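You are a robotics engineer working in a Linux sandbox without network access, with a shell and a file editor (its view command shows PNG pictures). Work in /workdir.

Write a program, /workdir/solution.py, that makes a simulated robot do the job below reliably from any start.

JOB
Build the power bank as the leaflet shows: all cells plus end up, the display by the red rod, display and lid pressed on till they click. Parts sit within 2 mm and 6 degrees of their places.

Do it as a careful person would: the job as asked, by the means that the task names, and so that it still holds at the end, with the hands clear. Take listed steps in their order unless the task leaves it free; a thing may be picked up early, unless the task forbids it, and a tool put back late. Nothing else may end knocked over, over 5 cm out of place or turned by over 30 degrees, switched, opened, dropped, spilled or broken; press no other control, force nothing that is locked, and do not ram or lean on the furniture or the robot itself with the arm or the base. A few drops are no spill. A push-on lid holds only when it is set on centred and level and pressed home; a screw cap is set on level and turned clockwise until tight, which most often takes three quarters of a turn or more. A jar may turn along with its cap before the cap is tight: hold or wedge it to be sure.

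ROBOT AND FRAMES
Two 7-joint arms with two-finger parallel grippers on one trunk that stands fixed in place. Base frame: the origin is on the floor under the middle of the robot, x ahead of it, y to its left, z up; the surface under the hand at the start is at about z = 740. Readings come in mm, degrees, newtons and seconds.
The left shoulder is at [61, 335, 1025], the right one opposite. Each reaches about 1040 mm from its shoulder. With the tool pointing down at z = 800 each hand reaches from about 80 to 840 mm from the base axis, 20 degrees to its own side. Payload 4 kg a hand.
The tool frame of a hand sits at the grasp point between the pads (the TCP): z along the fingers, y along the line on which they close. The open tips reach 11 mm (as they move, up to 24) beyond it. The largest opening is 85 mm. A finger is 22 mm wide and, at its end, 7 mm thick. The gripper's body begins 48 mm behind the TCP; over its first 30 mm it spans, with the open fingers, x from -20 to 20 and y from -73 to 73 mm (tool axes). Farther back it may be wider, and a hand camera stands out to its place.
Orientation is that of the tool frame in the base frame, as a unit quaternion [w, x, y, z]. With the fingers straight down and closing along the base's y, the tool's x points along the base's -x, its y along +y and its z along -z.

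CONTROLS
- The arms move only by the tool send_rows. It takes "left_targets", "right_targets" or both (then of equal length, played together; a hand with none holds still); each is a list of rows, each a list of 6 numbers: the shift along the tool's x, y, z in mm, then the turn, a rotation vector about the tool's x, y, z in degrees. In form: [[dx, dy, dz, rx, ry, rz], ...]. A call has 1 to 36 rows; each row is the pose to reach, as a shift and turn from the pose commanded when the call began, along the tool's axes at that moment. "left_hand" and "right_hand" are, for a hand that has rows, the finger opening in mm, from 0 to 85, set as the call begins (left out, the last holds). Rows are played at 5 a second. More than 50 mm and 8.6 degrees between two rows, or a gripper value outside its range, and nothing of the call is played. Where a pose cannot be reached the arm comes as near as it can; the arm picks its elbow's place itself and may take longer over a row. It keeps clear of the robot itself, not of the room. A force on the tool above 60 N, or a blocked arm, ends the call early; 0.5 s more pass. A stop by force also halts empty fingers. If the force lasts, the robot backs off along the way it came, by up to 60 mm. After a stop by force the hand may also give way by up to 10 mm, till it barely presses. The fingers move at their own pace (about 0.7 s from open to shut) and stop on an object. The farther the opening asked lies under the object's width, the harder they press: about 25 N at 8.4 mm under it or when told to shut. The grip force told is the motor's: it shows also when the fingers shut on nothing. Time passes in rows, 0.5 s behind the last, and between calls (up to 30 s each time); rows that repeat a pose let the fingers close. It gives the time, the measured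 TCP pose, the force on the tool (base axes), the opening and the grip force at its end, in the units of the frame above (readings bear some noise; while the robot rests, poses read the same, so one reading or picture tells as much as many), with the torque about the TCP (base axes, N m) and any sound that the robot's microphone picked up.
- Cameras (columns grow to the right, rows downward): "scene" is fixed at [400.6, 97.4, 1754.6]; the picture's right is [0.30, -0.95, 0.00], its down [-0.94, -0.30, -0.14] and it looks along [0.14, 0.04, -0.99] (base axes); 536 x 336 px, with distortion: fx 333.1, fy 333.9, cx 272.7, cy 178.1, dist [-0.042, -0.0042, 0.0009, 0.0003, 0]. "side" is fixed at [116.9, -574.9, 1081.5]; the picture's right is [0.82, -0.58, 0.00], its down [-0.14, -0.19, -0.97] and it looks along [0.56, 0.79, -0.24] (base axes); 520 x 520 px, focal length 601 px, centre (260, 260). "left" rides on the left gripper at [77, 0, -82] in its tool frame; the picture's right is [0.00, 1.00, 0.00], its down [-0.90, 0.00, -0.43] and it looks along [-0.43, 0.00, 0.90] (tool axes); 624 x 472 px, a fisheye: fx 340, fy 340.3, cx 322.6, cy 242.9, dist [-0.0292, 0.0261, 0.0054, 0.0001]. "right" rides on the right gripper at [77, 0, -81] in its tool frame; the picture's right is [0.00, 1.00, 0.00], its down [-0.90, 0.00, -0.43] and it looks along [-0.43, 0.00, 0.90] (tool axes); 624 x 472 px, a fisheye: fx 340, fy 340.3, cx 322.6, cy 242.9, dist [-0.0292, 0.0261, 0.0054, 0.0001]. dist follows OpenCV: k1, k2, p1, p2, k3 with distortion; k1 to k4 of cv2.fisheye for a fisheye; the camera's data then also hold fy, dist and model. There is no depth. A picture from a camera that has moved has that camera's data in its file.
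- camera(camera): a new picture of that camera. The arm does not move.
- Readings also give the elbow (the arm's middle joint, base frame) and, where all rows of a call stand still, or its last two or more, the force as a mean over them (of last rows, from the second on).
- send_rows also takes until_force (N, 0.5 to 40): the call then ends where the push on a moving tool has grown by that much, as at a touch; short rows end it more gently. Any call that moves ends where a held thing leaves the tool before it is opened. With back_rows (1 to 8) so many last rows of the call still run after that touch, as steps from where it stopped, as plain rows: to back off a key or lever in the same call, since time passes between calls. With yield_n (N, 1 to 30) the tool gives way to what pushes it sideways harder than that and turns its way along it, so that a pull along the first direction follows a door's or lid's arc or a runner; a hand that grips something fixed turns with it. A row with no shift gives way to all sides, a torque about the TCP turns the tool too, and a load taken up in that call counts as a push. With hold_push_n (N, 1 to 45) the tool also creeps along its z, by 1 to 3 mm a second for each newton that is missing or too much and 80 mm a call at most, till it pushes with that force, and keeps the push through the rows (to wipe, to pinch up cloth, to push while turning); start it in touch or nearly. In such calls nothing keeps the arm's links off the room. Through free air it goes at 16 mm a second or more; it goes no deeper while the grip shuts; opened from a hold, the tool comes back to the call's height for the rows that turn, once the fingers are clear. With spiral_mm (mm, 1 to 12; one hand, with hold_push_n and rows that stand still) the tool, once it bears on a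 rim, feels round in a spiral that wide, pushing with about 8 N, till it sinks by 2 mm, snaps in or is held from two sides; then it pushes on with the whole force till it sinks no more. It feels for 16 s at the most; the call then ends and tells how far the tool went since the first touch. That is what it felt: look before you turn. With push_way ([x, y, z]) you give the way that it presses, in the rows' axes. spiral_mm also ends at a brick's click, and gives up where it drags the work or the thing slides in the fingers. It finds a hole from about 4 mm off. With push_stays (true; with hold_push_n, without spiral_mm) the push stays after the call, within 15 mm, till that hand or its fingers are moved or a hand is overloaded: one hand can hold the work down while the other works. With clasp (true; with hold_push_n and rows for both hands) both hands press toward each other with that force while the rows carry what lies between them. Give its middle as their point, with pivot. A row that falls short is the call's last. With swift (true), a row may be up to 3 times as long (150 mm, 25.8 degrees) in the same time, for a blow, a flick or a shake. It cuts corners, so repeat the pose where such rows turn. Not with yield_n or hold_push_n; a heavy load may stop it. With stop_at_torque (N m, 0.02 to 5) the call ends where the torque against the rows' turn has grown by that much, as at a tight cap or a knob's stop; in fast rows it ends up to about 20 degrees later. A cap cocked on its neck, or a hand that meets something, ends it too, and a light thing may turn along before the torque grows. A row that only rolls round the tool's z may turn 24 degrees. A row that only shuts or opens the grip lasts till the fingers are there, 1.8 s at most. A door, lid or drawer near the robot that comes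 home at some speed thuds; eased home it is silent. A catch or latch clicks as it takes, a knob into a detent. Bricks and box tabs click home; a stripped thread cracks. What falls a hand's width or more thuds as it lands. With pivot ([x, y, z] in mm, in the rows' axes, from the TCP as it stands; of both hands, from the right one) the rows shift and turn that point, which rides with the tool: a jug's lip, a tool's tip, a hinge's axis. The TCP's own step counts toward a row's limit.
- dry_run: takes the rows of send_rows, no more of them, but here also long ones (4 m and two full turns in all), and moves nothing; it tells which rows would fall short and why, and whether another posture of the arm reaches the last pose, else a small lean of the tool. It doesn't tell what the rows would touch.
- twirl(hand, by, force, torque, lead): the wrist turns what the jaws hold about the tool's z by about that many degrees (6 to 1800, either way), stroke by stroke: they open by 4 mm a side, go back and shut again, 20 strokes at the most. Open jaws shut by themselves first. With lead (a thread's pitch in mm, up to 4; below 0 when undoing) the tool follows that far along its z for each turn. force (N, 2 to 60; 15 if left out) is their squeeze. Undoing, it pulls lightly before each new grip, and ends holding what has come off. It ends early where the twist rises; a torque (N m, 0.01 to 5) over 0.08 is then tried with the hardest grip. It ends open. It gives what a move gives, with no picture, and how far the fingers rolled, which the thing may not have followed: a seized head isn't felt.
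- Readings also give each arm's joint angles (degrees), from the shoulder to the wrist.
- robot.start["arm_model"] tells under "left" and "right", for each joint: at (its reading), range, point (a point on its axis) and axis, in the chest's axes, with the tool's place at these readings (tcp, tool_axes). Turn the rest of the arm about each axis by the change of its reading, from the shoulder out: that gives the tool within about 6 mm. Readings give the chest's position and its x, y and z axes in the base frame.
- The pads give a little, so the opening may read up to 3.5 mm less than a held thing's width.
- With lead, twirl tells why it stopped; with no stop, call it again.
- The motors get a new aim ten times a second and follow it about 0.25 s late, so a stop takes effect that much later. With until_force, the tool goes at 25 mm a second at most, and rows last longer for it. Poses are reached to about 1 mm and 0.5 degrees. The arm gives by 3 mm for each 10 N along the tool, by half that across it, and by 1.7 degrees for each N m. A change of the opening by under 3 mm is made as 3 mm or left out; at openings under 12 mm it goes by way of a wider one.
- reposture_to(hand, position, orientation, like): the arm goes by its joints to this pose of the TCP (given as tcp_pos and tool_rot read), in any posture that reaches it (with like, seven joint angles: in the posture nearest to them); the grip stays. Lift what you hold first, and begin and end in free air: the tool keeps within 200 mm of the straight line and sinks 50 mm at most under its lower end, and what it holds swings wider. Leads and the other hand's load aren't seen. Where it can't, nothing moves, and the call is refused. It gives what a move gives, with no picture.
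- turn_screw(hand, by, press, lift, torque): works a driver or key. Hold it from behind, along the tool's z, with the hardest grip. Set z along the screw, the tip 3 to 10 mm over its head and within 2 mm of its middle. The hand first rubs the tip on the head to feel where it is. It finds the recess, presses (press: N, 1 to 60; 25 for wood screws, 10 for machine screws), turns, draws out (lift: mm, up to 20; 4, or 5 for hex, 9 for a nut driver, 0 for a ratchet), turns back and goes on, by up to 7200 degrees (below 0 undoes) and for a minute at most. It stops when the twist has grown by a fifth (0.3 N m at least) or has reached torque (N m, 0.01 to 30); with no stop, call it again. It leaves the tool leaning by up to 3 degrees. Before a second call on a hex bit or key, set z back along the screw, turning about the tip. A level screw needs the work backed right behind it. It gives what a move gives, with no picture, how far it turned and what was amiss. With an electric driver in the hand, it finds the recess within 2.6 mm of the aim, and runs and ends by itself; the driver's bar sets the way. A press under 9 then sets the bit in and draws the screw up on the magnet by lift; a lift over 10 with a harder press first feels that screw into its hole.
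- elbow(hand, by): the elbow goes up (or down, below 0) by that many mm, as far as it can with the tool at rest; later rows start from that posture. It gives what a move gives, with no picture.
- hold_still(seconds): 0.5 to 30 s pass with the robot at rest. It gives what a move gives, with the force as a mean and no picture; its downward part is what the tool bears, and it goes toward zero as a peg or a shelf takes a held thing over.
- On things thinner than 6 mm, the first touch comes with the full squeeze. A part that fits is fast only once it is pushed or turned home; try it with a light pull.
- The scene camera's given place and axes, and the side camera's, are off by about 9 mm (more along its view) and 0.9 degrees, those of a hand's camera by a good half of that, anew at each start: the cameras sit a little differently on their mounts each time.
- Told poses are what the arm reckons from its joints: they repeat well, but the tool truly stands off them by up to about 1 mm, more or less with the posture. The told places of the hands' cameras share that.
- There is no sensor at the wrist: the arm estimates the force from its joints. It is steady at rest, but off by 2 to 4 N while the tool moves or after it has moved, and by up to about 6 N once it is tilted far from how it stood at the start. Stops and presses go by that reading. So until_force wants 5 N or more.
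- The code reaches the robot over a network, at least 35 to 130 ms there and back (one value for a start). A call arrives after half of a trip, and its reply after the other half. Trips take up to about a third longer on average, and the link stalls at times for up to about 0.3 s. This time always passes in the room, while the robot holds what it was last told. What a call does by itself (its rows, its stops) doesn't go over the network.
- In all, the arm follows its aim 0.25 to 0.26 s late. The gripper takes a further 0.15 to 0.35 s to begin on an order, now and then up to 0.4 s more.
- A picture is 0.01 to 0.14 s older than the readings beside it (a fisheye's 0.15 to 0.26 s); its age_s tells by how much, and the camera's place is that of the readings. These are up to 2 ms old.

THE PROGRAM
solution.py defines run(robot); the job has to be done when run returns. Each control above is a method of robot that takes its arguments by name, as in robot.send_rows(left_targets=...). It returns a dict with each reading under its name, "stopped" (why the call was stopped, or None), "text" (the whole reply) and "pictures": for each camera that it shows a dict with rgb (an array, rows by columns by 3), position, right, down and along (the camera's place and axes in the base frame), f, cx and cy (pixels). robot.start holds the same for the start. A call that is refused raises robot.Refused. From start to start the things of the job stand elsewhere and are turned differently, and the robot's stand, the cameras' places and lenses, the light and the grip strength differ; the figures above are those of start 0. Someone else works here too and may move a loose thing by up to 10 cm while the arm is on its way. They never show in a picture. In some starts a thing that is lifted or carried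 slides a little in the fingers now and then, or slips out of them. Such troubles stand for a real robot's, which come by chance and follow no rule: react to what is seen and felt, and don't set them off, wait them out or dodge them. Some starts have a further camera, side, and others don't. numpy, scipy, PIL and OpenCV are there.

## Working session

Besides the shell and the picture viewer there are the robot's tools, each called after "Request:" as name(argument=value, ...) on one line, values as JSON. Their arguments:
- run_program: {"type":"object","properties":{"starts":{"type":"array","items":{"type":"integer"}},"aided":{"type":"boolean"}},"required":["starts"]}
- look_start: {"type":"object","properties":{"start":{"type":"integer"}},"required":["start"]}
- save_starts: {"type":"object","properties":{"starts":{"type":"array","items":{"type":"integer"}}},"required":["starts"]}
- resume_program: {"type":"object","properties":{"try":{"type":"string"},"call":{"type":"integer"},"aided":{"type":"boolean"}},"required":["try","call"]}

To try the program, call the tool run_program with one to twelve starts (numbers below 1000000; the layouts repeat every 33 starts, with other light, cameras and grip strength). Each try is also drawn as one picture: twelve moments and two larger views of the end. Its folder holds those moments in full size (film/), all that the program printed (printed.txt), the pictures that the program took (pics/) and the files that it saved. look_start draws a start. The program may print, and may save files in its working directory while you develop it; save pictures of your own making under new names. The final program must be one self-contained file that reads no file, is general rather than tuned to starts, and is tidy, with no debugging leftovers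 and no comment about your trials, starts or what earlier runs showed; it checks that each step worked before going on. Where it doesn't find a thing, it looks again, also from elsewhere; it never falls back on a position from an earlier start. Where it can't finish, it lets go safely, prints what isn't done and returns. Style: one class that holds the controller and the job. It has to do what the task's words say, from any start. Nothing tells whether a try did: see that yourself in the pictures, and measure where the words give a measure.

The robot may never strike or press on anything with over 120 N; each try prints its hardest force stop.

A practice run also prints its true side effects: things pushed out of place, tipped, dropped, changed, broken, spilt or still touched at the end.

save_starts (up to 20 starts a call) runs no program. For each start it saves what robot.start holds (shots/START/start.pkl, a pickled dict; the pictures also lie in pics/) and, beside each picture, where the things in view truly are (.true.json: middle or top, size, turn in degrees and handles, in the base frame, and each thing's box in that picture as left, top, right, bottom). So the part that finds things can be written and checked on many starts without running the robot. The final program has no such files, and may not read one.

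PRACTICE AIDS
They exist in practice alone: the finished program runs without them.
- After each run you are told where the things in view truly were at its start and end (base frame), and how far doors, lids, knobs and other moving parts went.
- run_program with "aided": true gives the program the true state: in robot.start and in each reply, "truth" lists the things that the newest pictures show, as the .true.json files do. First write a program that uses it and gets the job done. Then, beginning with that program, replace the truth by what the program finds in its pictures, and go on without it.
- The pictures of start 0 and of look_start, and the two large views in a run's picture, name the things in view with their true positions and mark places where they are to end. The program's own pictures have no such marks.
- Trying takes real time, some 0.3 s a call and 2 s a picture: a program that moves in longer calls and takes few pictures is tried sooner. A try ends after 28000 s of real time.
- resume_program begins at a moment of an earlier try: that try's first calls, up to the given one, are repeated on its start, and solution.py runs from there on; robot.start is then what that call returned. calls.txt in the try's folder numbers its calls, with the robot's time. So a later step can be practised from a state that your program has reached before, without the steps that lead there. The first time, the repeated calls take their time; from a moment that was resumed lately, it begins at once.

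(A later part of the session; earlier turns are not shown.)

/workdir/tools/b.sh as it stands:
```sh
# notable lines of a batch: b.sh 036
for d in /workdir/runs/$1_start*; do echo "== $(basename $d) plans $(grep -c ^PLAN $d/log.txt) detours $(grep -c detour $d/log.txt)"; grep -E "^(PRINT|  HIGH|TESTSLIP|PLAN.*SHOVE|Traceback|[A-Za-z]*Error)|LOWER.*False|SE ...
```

Request:
run_program(starts=[503,510,511,512,513,514,515,516,517,518,519,520])

```text
start 503: the program ran to its end; ended at 920 s after 518 calls; force stops 0; side effects: none; picture: runs/057_start503/film.png
truly, at the start (base frame, mm): green spring board middle [680.0, -85.0, 755.0], turned -90.0 degrees; tall grey cell holder middle [600.0, 421.0, 755.0], turned 118.0 degrees; purple cell middle [527.0, 15.0, 778.0], turned 160.0 degrees; purple cell middle [510.0, -85.0, 778.0], turned -90.0 degrees; purple cell middle [546.0, -208.0, 778.0], turned -8.0 degrees; purple cell middle [565.0, -30.0, 778.0], turned -90.0 degrees; purple cell middle [565.0, -85.0, 778.0], turned -90.0 degrees; purple cell middle [565.0, -140.0, 778.0], turned -90.0 degrees; white cell holder middle [729.0, 411.0, 752.0], turned -52.0 degrees; blue control board middle [789.0, -191.0, 752.0], turned 156.0 degrees; orange button middle [630.0, 82.0, 751.0], turned -175.0 degrees; aluminium sleeve middle [408.0, 410.0, 754.0], turned 92.0 degrees; charge display middle [733.0, -115.0, 750.0], turned -90.0 degrees; black port lid middle [517.0, 345.0, 750.0], turned -90.0 degrees; black end cap middle [570.0, 130.0, 795.0], turned -90.0 degrees; green job board middle [625.0, 130.0, 759.0], turned -90.0 degrees
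truly, at the end (base frame, mm): green spring board middle [570.0, 130.0, 763.0], turned -90.0 degrees; tall grey cell holder middle [571.0, 131.0, 771.0], turned 90.0 degrees; purple cell middle [571.0, 120.0, 798.0], turned -124.0 degrees; purple cell middle [571.0, 100.0, 798.0], turned 60.0 degrees; purple cell middle [571.0, 79.0, 798.0], turned 141.0 degrees; purple cell middle [571.0, 141.0, 798.0], turned 60.0 degrees; purple cell middle [571.0, 183.0, 798.0], turned -34.0 degrees; purple cell middle [571.0, 162.0, 798.0], turned 60.0 degrees; white cell holder middle [571.0, 131.0, 827.0], turned -90.0 degrees; blue control board middle [571.0, 131.0, 839.0], turned -90.0 degrees; orange button middle [571.0, 119.0, 844.0], turned -79.0 degrees; aluminium sleeve middle [571.0, 131.0, 801.0], turned -90.0 degrees; charge display middle [571.0, 89.0, 842.0], turned -90.0 degrees; black port lid middle [570.0, 131.0, 843.0], turned -90.0 degrees; white usb lead middle [487.0, 603.0, 742.0]; blue usb lead middle [563.0, 628.0, 742.0]

start 510: the program ran to its end; ended at 809 s after 446 calls; force stops 0; side effects: none; picture: runs/057_start510/film.png
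truly, at the start (base frame, mm): green spring board middle [680.0, -135.0, 755.0], turned -90.0 degrees; tall grey cell holder middle [640.0, 295.0, 755.0], turned -90.0 degrees; purple cell middle [456.0, -99.0, 772.0], turned -106.0 degrees; purple cell middle [510.0, -135.0, 778.0], turned -90.0 degrees; purple cell middle [528.0, -201.0, 778.0], turned 105.0 degrees; purple cell middle [565.0, -80.0, 778.0], turned -90.0 degrees; purple cell middle [565.0, -135.0, 778.0], turned -90.0 degrees; purple cell middle [565.0, -190.0, 778.0], turned -90.0 degrees; white cell holder middle [580.0, 295.0, 752.0], turned -90.0 degrees; blue control board middle [674.0, 72.0, 753.0], turned -100.0 degrees; orange button middle [686.0, -39.0, 751.0], turned 42.0 degrees; aluminium sleeve middle [767.0, 366.0, 790.0], turned -48.0 degrees; charge display middle [752.0, -171.0, 750.0], turned 8.0 degrees; black port lid middle [518.0, 362.0, 750.0], turned -76.0 degrees; black end cap middle [570.0, 80.0, 795.0], turned -90.0 degrees; green job board middle [625.0, 80.0, 759.0], turned -90.0 degrees
truly, at the end (base frame, mm): green spring board middle [571.0, 80.0, 763.0], turned -90.0 degrees; tall grey cell holder middle [570.0, 80.0, 771.0], turned -90.0 degrees; purple cell middle [570.0, 90.0, 798.0], turned 44.0 degrees; purple cell middle [570.0, 111.0, 798.0], turned 60.0 degrees; purple cell middle [570.0, 49.0, 798.0], turned 180.0 degrees; purple cell middle [570.0, 132.0, 798.0], turned 60.0 degrees; purple cell middle [570.0, 70.0, 798.0], turned 60.0 degrees; purple cell middle [570.0, 28.0, 798.0], turned 60.0 degrees; white cell holder middle [570.0, 80.0, 827.0], turned -90.0 degrees; blue control board middle [570.0, 80.0, 839.0], turned -90.0 degrees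; orange button middle [570.0, 69.0, 844.0], turned -166.0 degrees; aluminium sleeve middle [570.0, 80.0, 801.0], turned 90.0 degrees; charge display middle [570.0, 38.0, 842.0], turned -90.0 degrees; black port lid middle [570.0, 80.0, 843.0], turned -90.0 degrees; white usb lead middle [487.0, 553.0, 742.0]; white wide usb plug middle [466.0, 648.0, 744.0], turned 0.0 degrees

start 511: the program ran to its end; ended at 842 s after 459 calls; force stops 0; side effects: none; picture: runs/057_start511/film.png
truly, at the start (base frame, mm): green spring board middle [680.0, -85.0, 755.0], turned -90.0 degrees; tall grey cell holder middle [634.0, 242.0, 755.0], turned -83.0 degrees; purple cell middle [471.0, -18.0, 778.0], turned 42.0 degrees; purple cell middle [510.0, -85.0, 778.0], turned -90.0 degrees; purple cell middle [522.0, -234.0, 772.0], turned -68.0 degrees; purple cell middle [565.0, -30.0, 778.0], turned -90.0 degrees; purple cell middle [565.0, -85.0, 778.0], turned -90.0 degrees; purple cell middle [565.0, -140.0, 778.0], turned -90.0 degrees; white cell holder middle [580.0, 345.0, 752.0], turned -90.0 degrees; blue control board middle [626.0, -13.0, 758.0], turned 79.0 degrees; orange button middle [657.0, -189.0, 751.0], turned -130.0 degrees; aluminium sleeve middle [707.0, 385.0, 790.0], turned -91.0 degrees; charge display middle [733.0, -115.0, 750.0], turned -90.0 degrees; black port lid middle [471.0, 352.0, 750.0], turned -124.0 degrees; black end cap middle [570.0, 130.0, 795.0], turned -90.0 degrees; green job board middle [625.0, 130.0, 759.0], turned -90.0 degrees
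truly, at the end (base frame, mm): green spring board middle [571.0, 130.0, 763.0], turned -90.0 degrees; tall grey cell holder middle [570.0, 130.0, 771.0], turned -90.0 degrees; purple cell middle [570.0, 140.0, 798.0], turned -168.0 degrees; purple cell middle [571.0, 98.0, 798.0], turned 60.0 degrees; purple cell middle [571.0, 77.0, 798.0], turned 82.0 degrees; purple cell middle [570.0, 181.0, 798.0], turned 60.0 degrees; purple cell middle [570.0, 160.0, 798.0], turned 135.0 degrees; purple cell middle [570.0, 119.0, 798.0], turned 60.0 degrees; white cell holder middle [570.0, 130.0, 827.0], turned -90.0 degrees; blue control board middle [570.0, 130.0, 839.0], turned -90.0 degrees; orange button middle [570.0, 118.0, 844.0], turned 20.0 degrees; aluminium sleeve middle [570.0, 130.0, 801.0], turned -90.0 degrees; charge display middle [570.0, 88.0, 842.0], turned -90.0 degrees; black port lid middle [570.0, 130.0, 843.0], turned -90.0 degrees; white usb lead middle [487.0, 603.0, 742.0]; white wide usb plug middle [466.0, 698.0, 744.0], turned 0.0 degrees

start 512: the program ran to its end; ended at 1437 s after 726 calls; force stops 0; side effects: none; picture: runs/057_start512/film.png
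truly, at the start (base frame, mm): green spring board middle [680.0, -85.0, 755.0], turned -90.0 degrees; tall grey cell holder middle [640.0, 345.0, 755.0], turned -90.0 degrees; purple cell middle [523.0, 12.0, 778.0], turned -153.0 degrees; purple cell middle [510.0, -85.0, 778.0], turned -90.0 degrees; purple cell middle [510.0, -140.0, 778.0], turned -90.0 degrees; purple cell middle [565.0, -30.0, 778.0], turned -90.0 degrees; purple cell middle [565.0, -85.0, 778.0], turned -90.0 degrees; purple cell middle [560.0, -177.0, 778.0], turned 151.0 degrees; white cell holder middle [580.0, 345.0, 752.0], turned -90.0 degrees; blue control board middle [680.0, 187.0, 753.0], turned -44.0 degrees; orange button middle [714.0, -85.0, 751.0], turned 42.0 degrees; aluminium sleeve middle [745.0, 403.0, 790.0], turned -150.0 degrees; charge display middle [767.0, -141.0, 750.0], turned -34.0 degrees; black port lid middle [473.0, 403.0, 750.0], turned -69.0 degrees; black end cap middle [570.0, 130.0, 795.0], turned -90.0 degrees; green job board middle [625.0, 130.0, 759.0], turned -90.0 degrees
truly, at the end (base frame, mm): green spring board middle [571.0, 130.0, 763.0], turned 90.0 degrees; tall grey cell holder middle [571.0, 130.0, 771.0], turned 90.0 degrees; purple cell middle [571.0, 182.0, 798.0], turned -78.0 degrees; purple cell middle [571.0, 140.0, 798.0], turned 60.0 degrees; purple cell middle [571.0, 161.0, 798.0], turned 60.0 degrees; purple cell middle [571.0, 120.0, 798.0], turned 60.0 degrees; purple cell middle [571.0, 100.0, 798.0], turned 60.0 degrees; purple cell middle [571.0, 78.0, 798.0], turned -59.0 degrees; white cell holder middle [571.0, 130.0, 827.0], turned -90.0 degrees; blue control board middle [570.0, 130.0, 839.0], turned -90.0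 degrees; orange button middle [570.0, 119.0, 844.0], turned -168.0 degrees; aluminium sleeve middle [570.0, 130.0, 801.0], turned -90.0 degrees; charge display middle [570.0, 88.0, 842.0], turned -90.0 degrees; black port lid middle [570.0, 130.0, 843.0], turned -90.0 degrees; white usb lead middle [487.0, 603.0, 742.0]; white wide usb plug middle [466.0, 698.0, 744.0], turned 0.0 degrees

start 513: the program ran to its end; ended at 851 s after 469 calls; force stops 0; side effects: none; picture: runs/057_start513/film.png
truly, at the start (base frame, mm): green spring board middle [680.0, 15.0, 755.0], turned -90.0 degrees; tall grey cell holder middle [640.0, 445.0, 755.0], turned -90.0 degrees; purple cell middle [455.0, 85.0, 772.0], turned 159.0 degrees; purple cell middle [510.0, 15.0, 778.0], turned -90.0 degrees; purple cell middle [509.0, -103.0, 778.0], turned 148.0 degrees; purple cell middle [565.0, 70.0, 778.0], turned -90.0 degrees; purple cell middle [565.0, 15.0, 778.0], turned -90.0 degrees; purple cell middle [565.0, -40.0, 778.0], turned -90.0 degrees; white cell holder middle [700.0, 313.0, 752.0], turned -168.0 degrees; blue control board middle [790.0, -68.0, 752.0], turned -147.0 degrees; orange button middle [617.0, 189.0, 751.0], turned 71.0 degrees; aluminium sleeve middle [762.0, 517.0, 790.0], turned -150.0 degrees; charge display middle [736.0, -47.0, 750.0], turned 92.0 degrees; black port lid middle [536.0, 476.0, 750.0], turned -116.0 degrees; black end cap middle [570.0, 230.0, 795.0], turned -90.0 degrees; green job board middle [625.0, 230.0, 759.0], turned -90.0 degrees
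truly, at the end (base frame, mm): green spring board middle [570.0, 229.0, 763.0], turned -90.0 degrees; tall grey cell holder middle [570.0, 230.0, 771.0], turned 90.0 degrees; purple cell middle [570.0, 220.0, 798.0], turned -52.0 degrees; purple cell middle [570.0, 178.0, 798.0], turned 60.0 degrees; purple cell middle [570.0, 261.0, 798.0], turned -61.0 degrees; purple cell middle [570.0, 241.0, 798.0], turned 60.0 degrees; purple cell middle [571.0, 199.0, 798.0], turned 60.0 degrees; purple cell middle [570.0, 282.0, 798.0], turned 60.0 degrees; white cell holder middle [570.0, 230.0, 827.0], turned -90.0 degrees; blue control board middle [570.0, 229.0, 839.0], turned -90.0 degrees; orange button middle [570.0, 217.0, 844.0], turned 161.0 degrees; aluminium sleeve middle [570.0, 229.0, 801.0], turned -90.0 degrees; charge display middle [570.0, 187.0, 842.0], turned -90.0 degrees; black port lid middle [570.0, 230.0, 843.0], turned -90.0 degrees; black end cap middle [570.0, 230.0, 795.0], turned -90.0 degrees; white usb lead middle [487.0, 703.0, 742.0]

start 514: the program ran to its end; ended at 852 s after 467 calls; force stops 0; side effects: none; picture: runs/057_start514/film.png
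truly, at the start (base frame, mm): green spring board middle [680.0, -85.0, 755.0], turned -90.0 degrees; tall grey cell holder middle [711.0, 434.0, 755.0], turned 128.0 degrees; purple cell middle [507.0, 34.0, 778.0], turned 60.0 degrees; purple cell middle [494.0, -52.0, 778.0], turned 174.0 degrees; purple cell middle [510.0, -140.0, 778.0], turned -90.0 degrees; purple cell middle [565.0, -30.0, 778.0], turned -90.0 degrees; purple cell middle [565.0, -85.0, 778.0], turned -90.0 degrees; purple cell middle [565.0, -140.0, 778.0], turned -90.0 degrees; white cell holder middle [580.0, 345.0, 752.0], turned -90.0 degrees; blue control board middle [623.0, -85.0, 760.0], turned -90.0 degrees; orange button middle [678.0, 77.0, 751.0], turned 180.0 degrees; aluminium sleeve middle [726.0, 284.0, 790.0], turned 104.0 degrees; charge display middle [768.0, -120.0, 750.0], turned 42.0 degrees; black port lid middle [517.0, 345.0, 750.0], turned -90.0 degrees; black end cap middle [570.0, 130.0, 795.0], turned -90.0 degrees; green job board middle [625.0, 130.0, 759.0], turned -90.0 degrees
truly, at the end (base frame, mm): green spring board middle [571.0, 130.0, 763.0], turned -90.0 degrees; tall grey cell holder middle [570.0, 130.0, 771.0], turned 90.0 degrees; purple cell middle [570.0, 120.0, 798.0], turned 135.0 degrees; purple cell middle [570.0, 162.0, 798.0], turned -36.0 degrees; purple cell middle [570.0, 141.0, 798.0], turned 60.0 degrees; purple cell middle [571.0, 182.0, 798.0], turned 60.0 degrees; purple cell middle [571.0, 78.0, 798.0], turned 60.0 degrees; purple cell middle [571.0, 99.0, 798.0], turned 60.0 degrees; white cell holder middle [570.0, 130.0, 827.0], turned -90.0 degrees; blue control board middle [570.0, 130.0, 839.0], turned -90.0 degrees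; orange button middle [571.0, 118.0, 844.0], turned -32.0 degrees; aluminium sleeve middle [571.0, 130.0, 801.0], turned 90.0 degrees; charge display middle [570.0, 88.0, 842.0], turned -90.0 degrees; black port lid middle [570.0, 130.0, 843.0], turned -90.0 degrees; white usb lead middle [487.0, 603.0, 742.0]; blue usb lead middle [563.0, 628.0, 742.0]

start 515: the program ran to its end; ended at 942 s after 528 calls; force stops 0; side effects: none; picture: runs/057_start515/film.png
truly, at the start (base frame, mm): green spring board middle [680.0, -85.0, 755.0], turned -90.0 degrees; tall grey cell holder middle [647.0, 272.0, 755.0], turned 77.0 degrees; purple cell middle [468.0, 12.0, 778.0], turned -163.0 degrees; purple cell middle [510.0, -85.0, 778.0], turned -90.0 degrees; purple cell middle [476.0, -143.0, 778.0], turned 98.0 degrees; purple cell middle [565.0, -30.0, 778.0], turned -90.0 degrees; purple cell middle [565.0, -85.0, 778.0], turned -90.0 degrees; purple cell middle [565.0, -140.0, 778.0], turned -90.0 degrees; white cell holder middle [573.0, 392.0, 752.0], turned 98.0 degrees; blue control board middle [722.0, 93.0, 753.0], turned -109.0 degrees; orange button middle [732.0, -192.0, 751.0], turned -164.0 degrees; aluminium sleeve middle [748.0, 409.0, 790.0], turned 166.0 degrees; charge display middle [745.0, -145.0, 750.0], turned 35.0 degrees; black port lid middle [496.0, 423.0, 750.0], turned 113.0 degrees; black end cap middle [570.0, 130.0, 795.0], turned -90.0 degrees; green job board middle [625.0, 130.0, 759.0], turned -90.0 degrees
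truly, at the end (base frame, mm): green spring board middle [571.0, 130.0, 763.0], turned -90.0 degrees; tall grey cell holder middle [571.0, 131.0, 771.0], turned -90.0 degrees; purple cell middle [571.0, 183.0, 798.0], turned -13.0 degrees; purple cell middle [571.0, 100.0, 798.0], turned 60.0 degrees; purple cell middle [571.0, 162.0, 798.0], turned -112.0 degrees; purple cell middle [571.0, 142.0, 798.0], turned 60.0 degrees; purple cell middle [571.0, 120.0, 798.0], turned 60.0 degrees; purple cell middle [571.0, 78.0, 798.0], turned 132.0 degrees; white cell holder middle [571.0, 131.0, 827.0], turned 90.0 degrees; blue control board middle [571.0, 131.0, 839.0], turned -90.0 degrees; orange button middle [571.0, 119.0, 844.0], turned 150.0 degrees; aluminium sleeve middle [571.0, 131.0, 801.0], turned -90.0 degrees; charge display middle [571.0, 89.0, 842.0], turned -90.0 degrees; black port lid middle [570.0, 130.0, 843.0], turned -90.0 degrees; white usb lead middle [487.0, 603.0, 742.0]; white wide usb plug middle [466.0, 698.0, 744.0], turned 0.0 degrees

start 516: the program ran to its end; ended at 812 s after 449 calls; force stops 0; side effects: none; picture: runs/057_start516/film.png
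truly, at the start (base frame, mm): green spring board middle [680.0, -85.0, 755.0], turned -90.0 degrees; tall grey cell holder middle [640.0, 345.0, 755.0], turned -90.0 degrees; purple cell middle [413.0, 121.0, 772.0], turned -101.0 degrees; purple cell middle [510.0, -85.0, 778.0], turned -90.0 degrees; purple cell middle [479.0, -175.0, 778.0], turned 66.0 degrees; purple cell middle [565.0, -30.0, 778.0], turned -90.0 degrees; purple cell middle [565.0, -85.0, 778.0], turned -90.0 degrees; purple cell middle [565.0, -140.0, 778.0], turned -90.0 degrees; white cell holder middle [758.0, 258.0, 752.0], turned 87.0 degrees; blue control board middle [670.0, 76.0, 753.0], turned 114.0 degrees; orange button middle [680.0, 165.0, 751.0], turned 69.0 degrees; aluminium sleeve middle [733.0, 432.0, 790.0], turned 144.0 degrees; charge display middle [720.0, -142.0, 750.0], turned 15.0 degrees; black port lid middle [514.0, 386.0, 750.0], turned -43.0 degrees; black end cap middle [570.0, 130.0, 795.0], turned -90.0 degrees; green job board middle [625.0, 130.0, 759.0], turned -90.0 degrees
truly, at the end (base frame, mm): green spring board middle [570.0, 131.0, 763.0], turned -90.0 degrees; tall grey cell holder middle [571.0, 131.0, 771.0], turned -90.0 degrees; purple cell middle [571.0, 99.0, 798.0], turned 49.0 degrees; purple cell middle [571.0, 162.0, 798.0], turned 60.0 degrees; purple cell middle [571.0, 79.0, 798.0], turned -144.0 degrees; purple cell middle [571.0, 183.0, 798.0], turned 60.0 degrees; purple cell middle [571.0, 141.0, 798.0], turned 60.0 degrees; purple cell middle [571.0, 121.0, 798.0], turned 60.0 degrees; white cell holder middle [571.0, 131.0, 827.0], turned -90.0 degrees; blue control board middle [571.0, 131.0, 839.0], turned -90.0 degrees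; orange button middle [571.0, 119.0, 844.0], turned -142.0 degrees; aluminium sleeve middle [571.0, 130.0, 801.0], turned 90.0 degrees; charge display middle [571.0, 89.0, 842.0], turned -90.0 degrees; black port lid middle [570.0, 130.0, 843.0], turned -90.0 degrees; white usb lead middle [487.0, 603.0, 742.0]; white wide usb plug middle [466.0, 698.0, 744.0], turned 0.0 degrees

start 517: the program ran to its end; ended at 839 s after 473 calls; force stops 0; side effects: none; picture: runs/057_start517/film.png
truly, at the start (base frame, mm): green spring board middle [730.0, -135.0, 755.0], turned -90.0 degrees; tall grey cell holder middle [690.0, 295.0, 755.0], turned -90.0 degrees; purple cell middle [497.0, -38.0, 772.0], turned -2.0 degrees; purple cell middle [519.0, -158.0, 778.0], turned 48.0 degrees; purple cell middle [533.0, -211.0, 778.0], turned -126.0 degrees; purple cell middle [563.0, -101.0, 778.0], turned -80.0 degrees; purple cell middle [615.0, -135.0, 778.0], turned -90.0 degrees; purple cell middle [615.0, -190.0, 778.0], turned -90.0 degrees; white cell holder middle [630.0, 295.0, 752.0], turned -90.0 degrees; blue control board middle [695.0, 131.0, 753.0], turned 57.0 degrees; orange button middle [657.0, -111.0, 751.0], turned 86.0 degrees; aluminium sleeve middle [811.0, 355.0, 790.0], turned 19.0 degrees; charge display middle [783.0, -165.0, 750.0], turned -90.0 degrees; black port lid middle [516.0, 314.0, 751.0], turned -44.0 degrees; black end cap middle [620.0, 80.0, 795.0], turned -90.0 degrees; green job board middle [675.0, 80.0, 759.0], turned -90.0 degrees
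truly, at the end (base frame, mm): green spring board middle [620.0, 80.0, 763.0], turned -90.0 degrees; tall grey cell holder middle [621.0, 80.0, 771.0], turned -90.0 degrees; purple cell middle [621.0, 132.0, 798.0], turned 148.0 degrees; purple cell middle [621.0, 111.0, 798.0], turned -162.0 degrees; purple cell middle [621.0, 28.0, 798.0], turned 23.0 degrees; purple cell middle [621.0, 91.0, 798.0], turned 70.0 degrees; purple cell middle [620.0, 49.0, 798.0], turned 60.0 degrees; purple cell middle [621.0, 69.0, 798.0], turned 60.0 degrees; white cell holder middle [621.0, 80.0, 827.0], turned -90.0 degrees; blue control board middle [621.0, 80.0, 839.0], turned -90.0 degrees; orange button middle [621.0, 68.0, 844.0], turned 172.0 degrees; aluminium sleeve middle [621.0, 80.0, 801.0], turned 90.0 degrees; charge display middle [621.0, 38.0, 842.0], turned -90.0 degrees; black port lid middle [620.0, 80.0, 843.0], turned -90.0 degrees; white usb lead middle [537.0, 553.0, 742.0]; white wide usb plug middle [516.0, 648.0, 744.0], turned 0.0 degrees

start 518: the program ran to its end; ended at 849 s after 464 calls; force stops 0; side effects: none; picture: runs/057_start518/film.png
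truly, at the start (base frame, mm): green spring board middle [680.0, -85.0, 755.0], turned -90.0 degrees; tall grey cell holder middle [640.0, 345.0, 755.0], turned -90.0 degrees; purple cell middle [486.0, -4.0, 778.0], turned -108.0 degrees; purple cell middle [523.0, -66.0, 778.0], turned -18.0 degrees; purple cell middle [526.0, -220.0, 772.0], turned 173.0 degrees; purple cell middle [565.0, -30.0, 778.0], turned -90.0 degrees; purple cell middle [565.0, -85.0, 778.0], turned -90.0 degrees; purple cell middle [556.0, -183.0, 778.0], turned -52.0 degrees; white cell holder middle [597.0, 354.0, 752.0], turned 93.0 degrees; blue control board middle [670.0, 134.0, 753.0], turned 2.0 degrees; orange button middle [763.0, 186.0, 751.0], turned 156.0 degrees; aluminium sleeve middle [755.0, 393.0, 790.0], turned -12.0 degrees; charge display middle [752.0, -149.0, 750.0], turned -8.0 degrees; black port lid middle [464.0, 359.0, 750.0], turned -160.0 degrees; black end cap middle [570.0, 130.0, 795.0], turned -90.0 degrees; green job board middle [625.0, 130.0, 759.0], turned -90.0 degrees
truly, at the end (base frame, mm): green spring board middle [571.0, 130.0, 763.0], turned -90.0 degrees; tall grey cell holder middle [571.0, 130.0, 771.0], turned -90.0 degrees; purple cell middle [571.0, 161.0, 798.0], turned 41.0 degrees; purple cell middle [570.0, 182.0, 798.0], turned -108.0 degrees; purple cell middle [571.0, 99.0, 798.0], turned -111.0 degrees; purple cell middle [571.0, 140.0, 798.0], turned 60.0 degrees; purple cell middle [571.0, 120.0, 798.0], turned 60.0 degrees; purple cell middle [571.0, 78.0, 798.0], turned 98.0 degrees; white cell holder middle [571.0, 130.0, 827.0], turned 90.0 degrees; blue control board middle [570.0, 130.0, 839.0], turned -90.0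 degrees; orange button middle [570.0, 118.0, 844.0], turned -39.0 degrees; aluminium sleeve middle [571.0, 130.0, 801.0], turned 90.0 degrees; charge display middle [570.0, 88.0, 842.0], turned -90.0 degrees; black port lid middle [570.0, 130.0, 843.0], turned -90.0 degrees; white usb lead middle [487.0, 603.0, 742.0]; white wide usb plug middle [466.0, 697.0, 744.0], turned 0.0 degrees

start 519: the program ran to its end; ended at 933 s after 531 calls; force stops 0; side effects: none; picture: runs/057_start519/film.png
truly, at the start (base frame, mm): green spring board middle [730.0, -85.0, 755.0], turned -90.0 degrees; tall grey cell holder middle [703.0, 301.0, 755.0], turned 81.0 degrees; purple cell middle [521.0, -9.0, 778.0], turned 113.0 degrees; purple cell middle [536.0, -59.0, 778.0], turned 136.0 degrees; purple cell middle [572.0, -163.0, 778.0], turned -33.0 degrees; purple cell middle [615.0, -30.0, 778.0], turned -90.0 degrees; purple cell middle [615.0, -85.0, 778.0], turned -90.0 degrees; purple cell middle [615.0, -140.0, 778.0], turned -90.0 degrees; white cell holder middle [630.0, 345.0, 752.0], turned -90.0 degrees; blue control board middle [670.0, -53.0, 760.0], turned 95.0 degrees; orange button middle [793.0, 11.0, 751.0], turned -98.0 degrees; aluminium sleeve middle [760.0, 345.0, 790.0], turned -90.0 degrees; charge display middle [817.0, -119.0, 750.0], turned -10.0 degrees; black port lid middle [561.0, 339.0, 750.0], turned -102.0 degrees; black end cap middle [620.0, 130.0, 795.0], turned -90.0 degrees; green job board middle [675.0, 130.0, 759.0], turned -90.0 degrees
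truly, at the end (base frame, mm): green spring board middle [620.0, 130.0, 763.0], turned -90.0 degrees; tall grey cell holder middle [621.0, 129.0, 771.0], turned -90.0 degrees; purple cell middle [620.0, 119.0, 798.0], turned -97.0 degrees; purple cell middle [620.0, 140.0, 798.0], turned -74.0 degrees; purple cell middle [621.0, 98.0, 798.0], turned 117.0 degrees; purple cell middle [620.0, 161.0, 798.0], turned 60.0 degrees; purple cell middle [620.0, 182.0, 798.0], turned 60.0 degrees; purple cell middle [621.0, 77.0, 798.0], turned 105.0 degrees; white cell holder middle [620.0, 130.0, 827.0], turned -90.0 degrees; blue control board middle [621.0, 130.0, 839.0], turned -90.0 degrees; orange button middle [620.0, 118.0, 844.0], turned -143.0 degrees; aluminium sleeve middle [620.0, 130.0, 801.0], turned -90.0 degrees; charge display middle [621.0, 88.0, 842.0], turned -90.0 degrees; black port lid middle [620.0, 130.0, 843.0], turned -90.0 degrees; white usb lead middle [537.0, 603.0, 742.0]; white wide usb plug middle [516.0, 698.0, 744.0], turned 0.0 degrees

start 520: the program ran to its end; ended at 974 s after 552 calls; force stops 0; side effects: none; picture: runs/057_start520/film.png
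truly, at the start (base frame, mm): green spring board middle [680.0, -85.0, 755.0], turned -90.0 degrees; tall grey cell holder middle [753.0, 267.0, 755.0], turned -83.0 degrees; purple cell middle [500.0, 30.0, 778.0], turned 95.0 degrees; purple cell middle [510.0, -85.0, 778.0], turned -90.0 degrees; purple cell middle [510.0, -140.0, 778.0], turned -90.0 degrees; purple cell middle [565.0, -30.0, 778.0], turned -90.0 degrees; purple cell middle [565.0, -85.0, 778.0], turned -90.0 degrees; purple cell middle [565.0, -140.0, 778.0], turned -90.0 degrees; white cell holder middle [580.0, 345.0, 752.0], turned -90.0 degrees; blue control board middle [660.0, 84.0, 753.0], turned -82.0 degrees; orange button middle [701.0, -192.0, 751.0], turned -141.0 degrees; aluminium sleeve middle [728.0, 429.0, 790.0], turned 137.0 degrees; charge display middle [771.0, -145.0, 750.0], turned -55.0 degrees; black port lid middle [488.0, 388.0, 750.0], turned -68.0 degrees; black end cap middle [570.0, 130.0, 795.0], turned -90.0 degrees; green job board middle [625.0, 130.0, 759.0], turned -90.0 degrees
truly, at the end (base frame, mm): green spring board middle [571.0, 130.0, 763.0], turned -90.0 degrees; tall grey cell holder middle [570.0, 130.0, 771.0], turned 90.0 degrees; purple cell middle [571.0, 162.0, 798.0], turned -116.0 degrees; purple cell middle [571.0, 140.0, 798.0], turned 60.0 degrees; purple cell middle [570.0, 78.0, 798.0], turned 60.0 degrees; purple cell middle [570.0, 120.0, 798.0], turned 60.0 degrees; purple cell middle [570.0, 182.0, 798.0], turned 60.0 degrees; purple cell middle [570.0, 99.0, 798.0], turned -15.0 degrees; white cell holder middle [570.0, 130.0, 827.0], turned -90.0 degrees; blue control board middle [570.0, 130.0, 839.0], turned -90.0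 degrees; orange button middle [571.0, 118.0, 844.0], turned 9.0 degrees; aluminium sleeve middle [570.0, 131.0, 801.0], turned 90.0 degrees; charge display middle [570.0, 88.0, 842.0], turned -91.0 degrees; black port lid middle [570.0, 130.0, 843.0], turned -90.0 degrees; white usb lead middle [487.0, 603.0, 742.0]; white wide usb plug middle [466.0, 698.0, 744.0], turned 0.0 degrees
```

```bash
cd /workdir; bash tools/b.sh 057 170 16; for d in runs/057_start*; do echo $d; cat $d/printed.txt | tail -3; done
```

```text
== 057_start503 plans 16 detours 1
      1 PRINT Setback: the cell slipped out of the fingers
== 057_start510 plans 14 detours 0
== 057_start511 plans 14 detours 0
== 057_start512 plans 26 detours 1
      1 PRINT Setback: the right arm was stopped on its way
      1 PRINT Setback: the spring board slipped out of the fingers
      1 PLAN 0 spring board call 141 ('SHOVE', 'spring board', 'left', array([97.98,  2.16,  0.  ]), array([138.75,  87.55,  18.67,  91.26, -26.51, 179.41])) 16s
      1 PLAN 0 spring board call 156 ('SHOVE', 'spring board', 'right', array([98.  , -0.34, -0.  ]), array([ 141.45,   94.23,   24.5 ,   89.81,   -6.66, -179.98])) 15s
      1 PLAN 0 spring board call 172 ('SHOVE', 'spring board', 'right', array([98.  , -0.65, -0.  ]), array([ 142.81,   93.78,   24.45,   89.8 ,   -5.64, -179.53])) 20s
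      1 PLAN 0 spring board call 187 ('SHOVE', 'spring board', 'right', array([98.  , -0.12, -0.  ]), array([142.75,  86.96,  18.73,  89.93, -25.5 , 179.94])) 17s
      1 PLAN 0 spring board call 202 ('SHOVE', 'spring board', 'right', array([98.  ,  0.05,  0.  ]), array([145.3 ,  93.46,  24.38,  90.01,  -5.5 , 179.95])) 9s
      1 PLAN 0 spring board call 217 ('SHOVE', 'spring board', 'right', array([98.  , -0.76, -0.  ]), array([ 145.32,   87.56,   18.55,   89.55,  -25.01, -179.48])) 17s
      1 PLAN 0 spring board call 232 ('SHOVE', 'spring board', 'right', array([98.  , -0.54, -0.  ]), array([ 146.02,   93.58,   24.47,   89.82,   -5.57, -179.64])) 10s
      1 PLAN 0 spring board call 247 ('SHOVE', 'spring board', 'right', array([98.  , -0.22, -0.  ]), array([ 145.99,   87.16,   18.69,   89.87,  -25.65, -179.92])) 13s
      1 PRINT Setback: the button has shifted in the fingers
      1   LOWER sleeve ((1.0),) False
== 057_start513 plans 15 detours 1
== 057_start514 plans 15 detours 1
== 057_start515 plans 16 detours 0
      1 PRINT Setback: the cell slipped out of the fingers
      1 PRINT Setback: the button slipped out of the fingers
== 057_start516 plans 14 detours 0
== 057_start517 plans 15 detours 1
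== 057_start518 plans 15 detours 0
      1   REVIEW control board False [ -3.94 100.06 -10.79  92.24  -0.05  -0.18] sc 0.84 st 0.02
== 057_start519 plans 18 detours 3
      1   REVIEW white holder False [-214.91    9.67  -10.29   -0.01    0.02   -0.02] sc 0.86 st 0.04
== 057_start520 plans 17 detours 1
      2 PRINT Setback: the lid slipped out of the fingers
runs/057_start503
runs/057_start510
runs/057_start511
runs/057_start512
runs/057_start513
runs/057_start514
runs/057_start515
runs/057_start516
runs/057_start517
runs/057_start518
runs/057_start519
runs/057_start520
```

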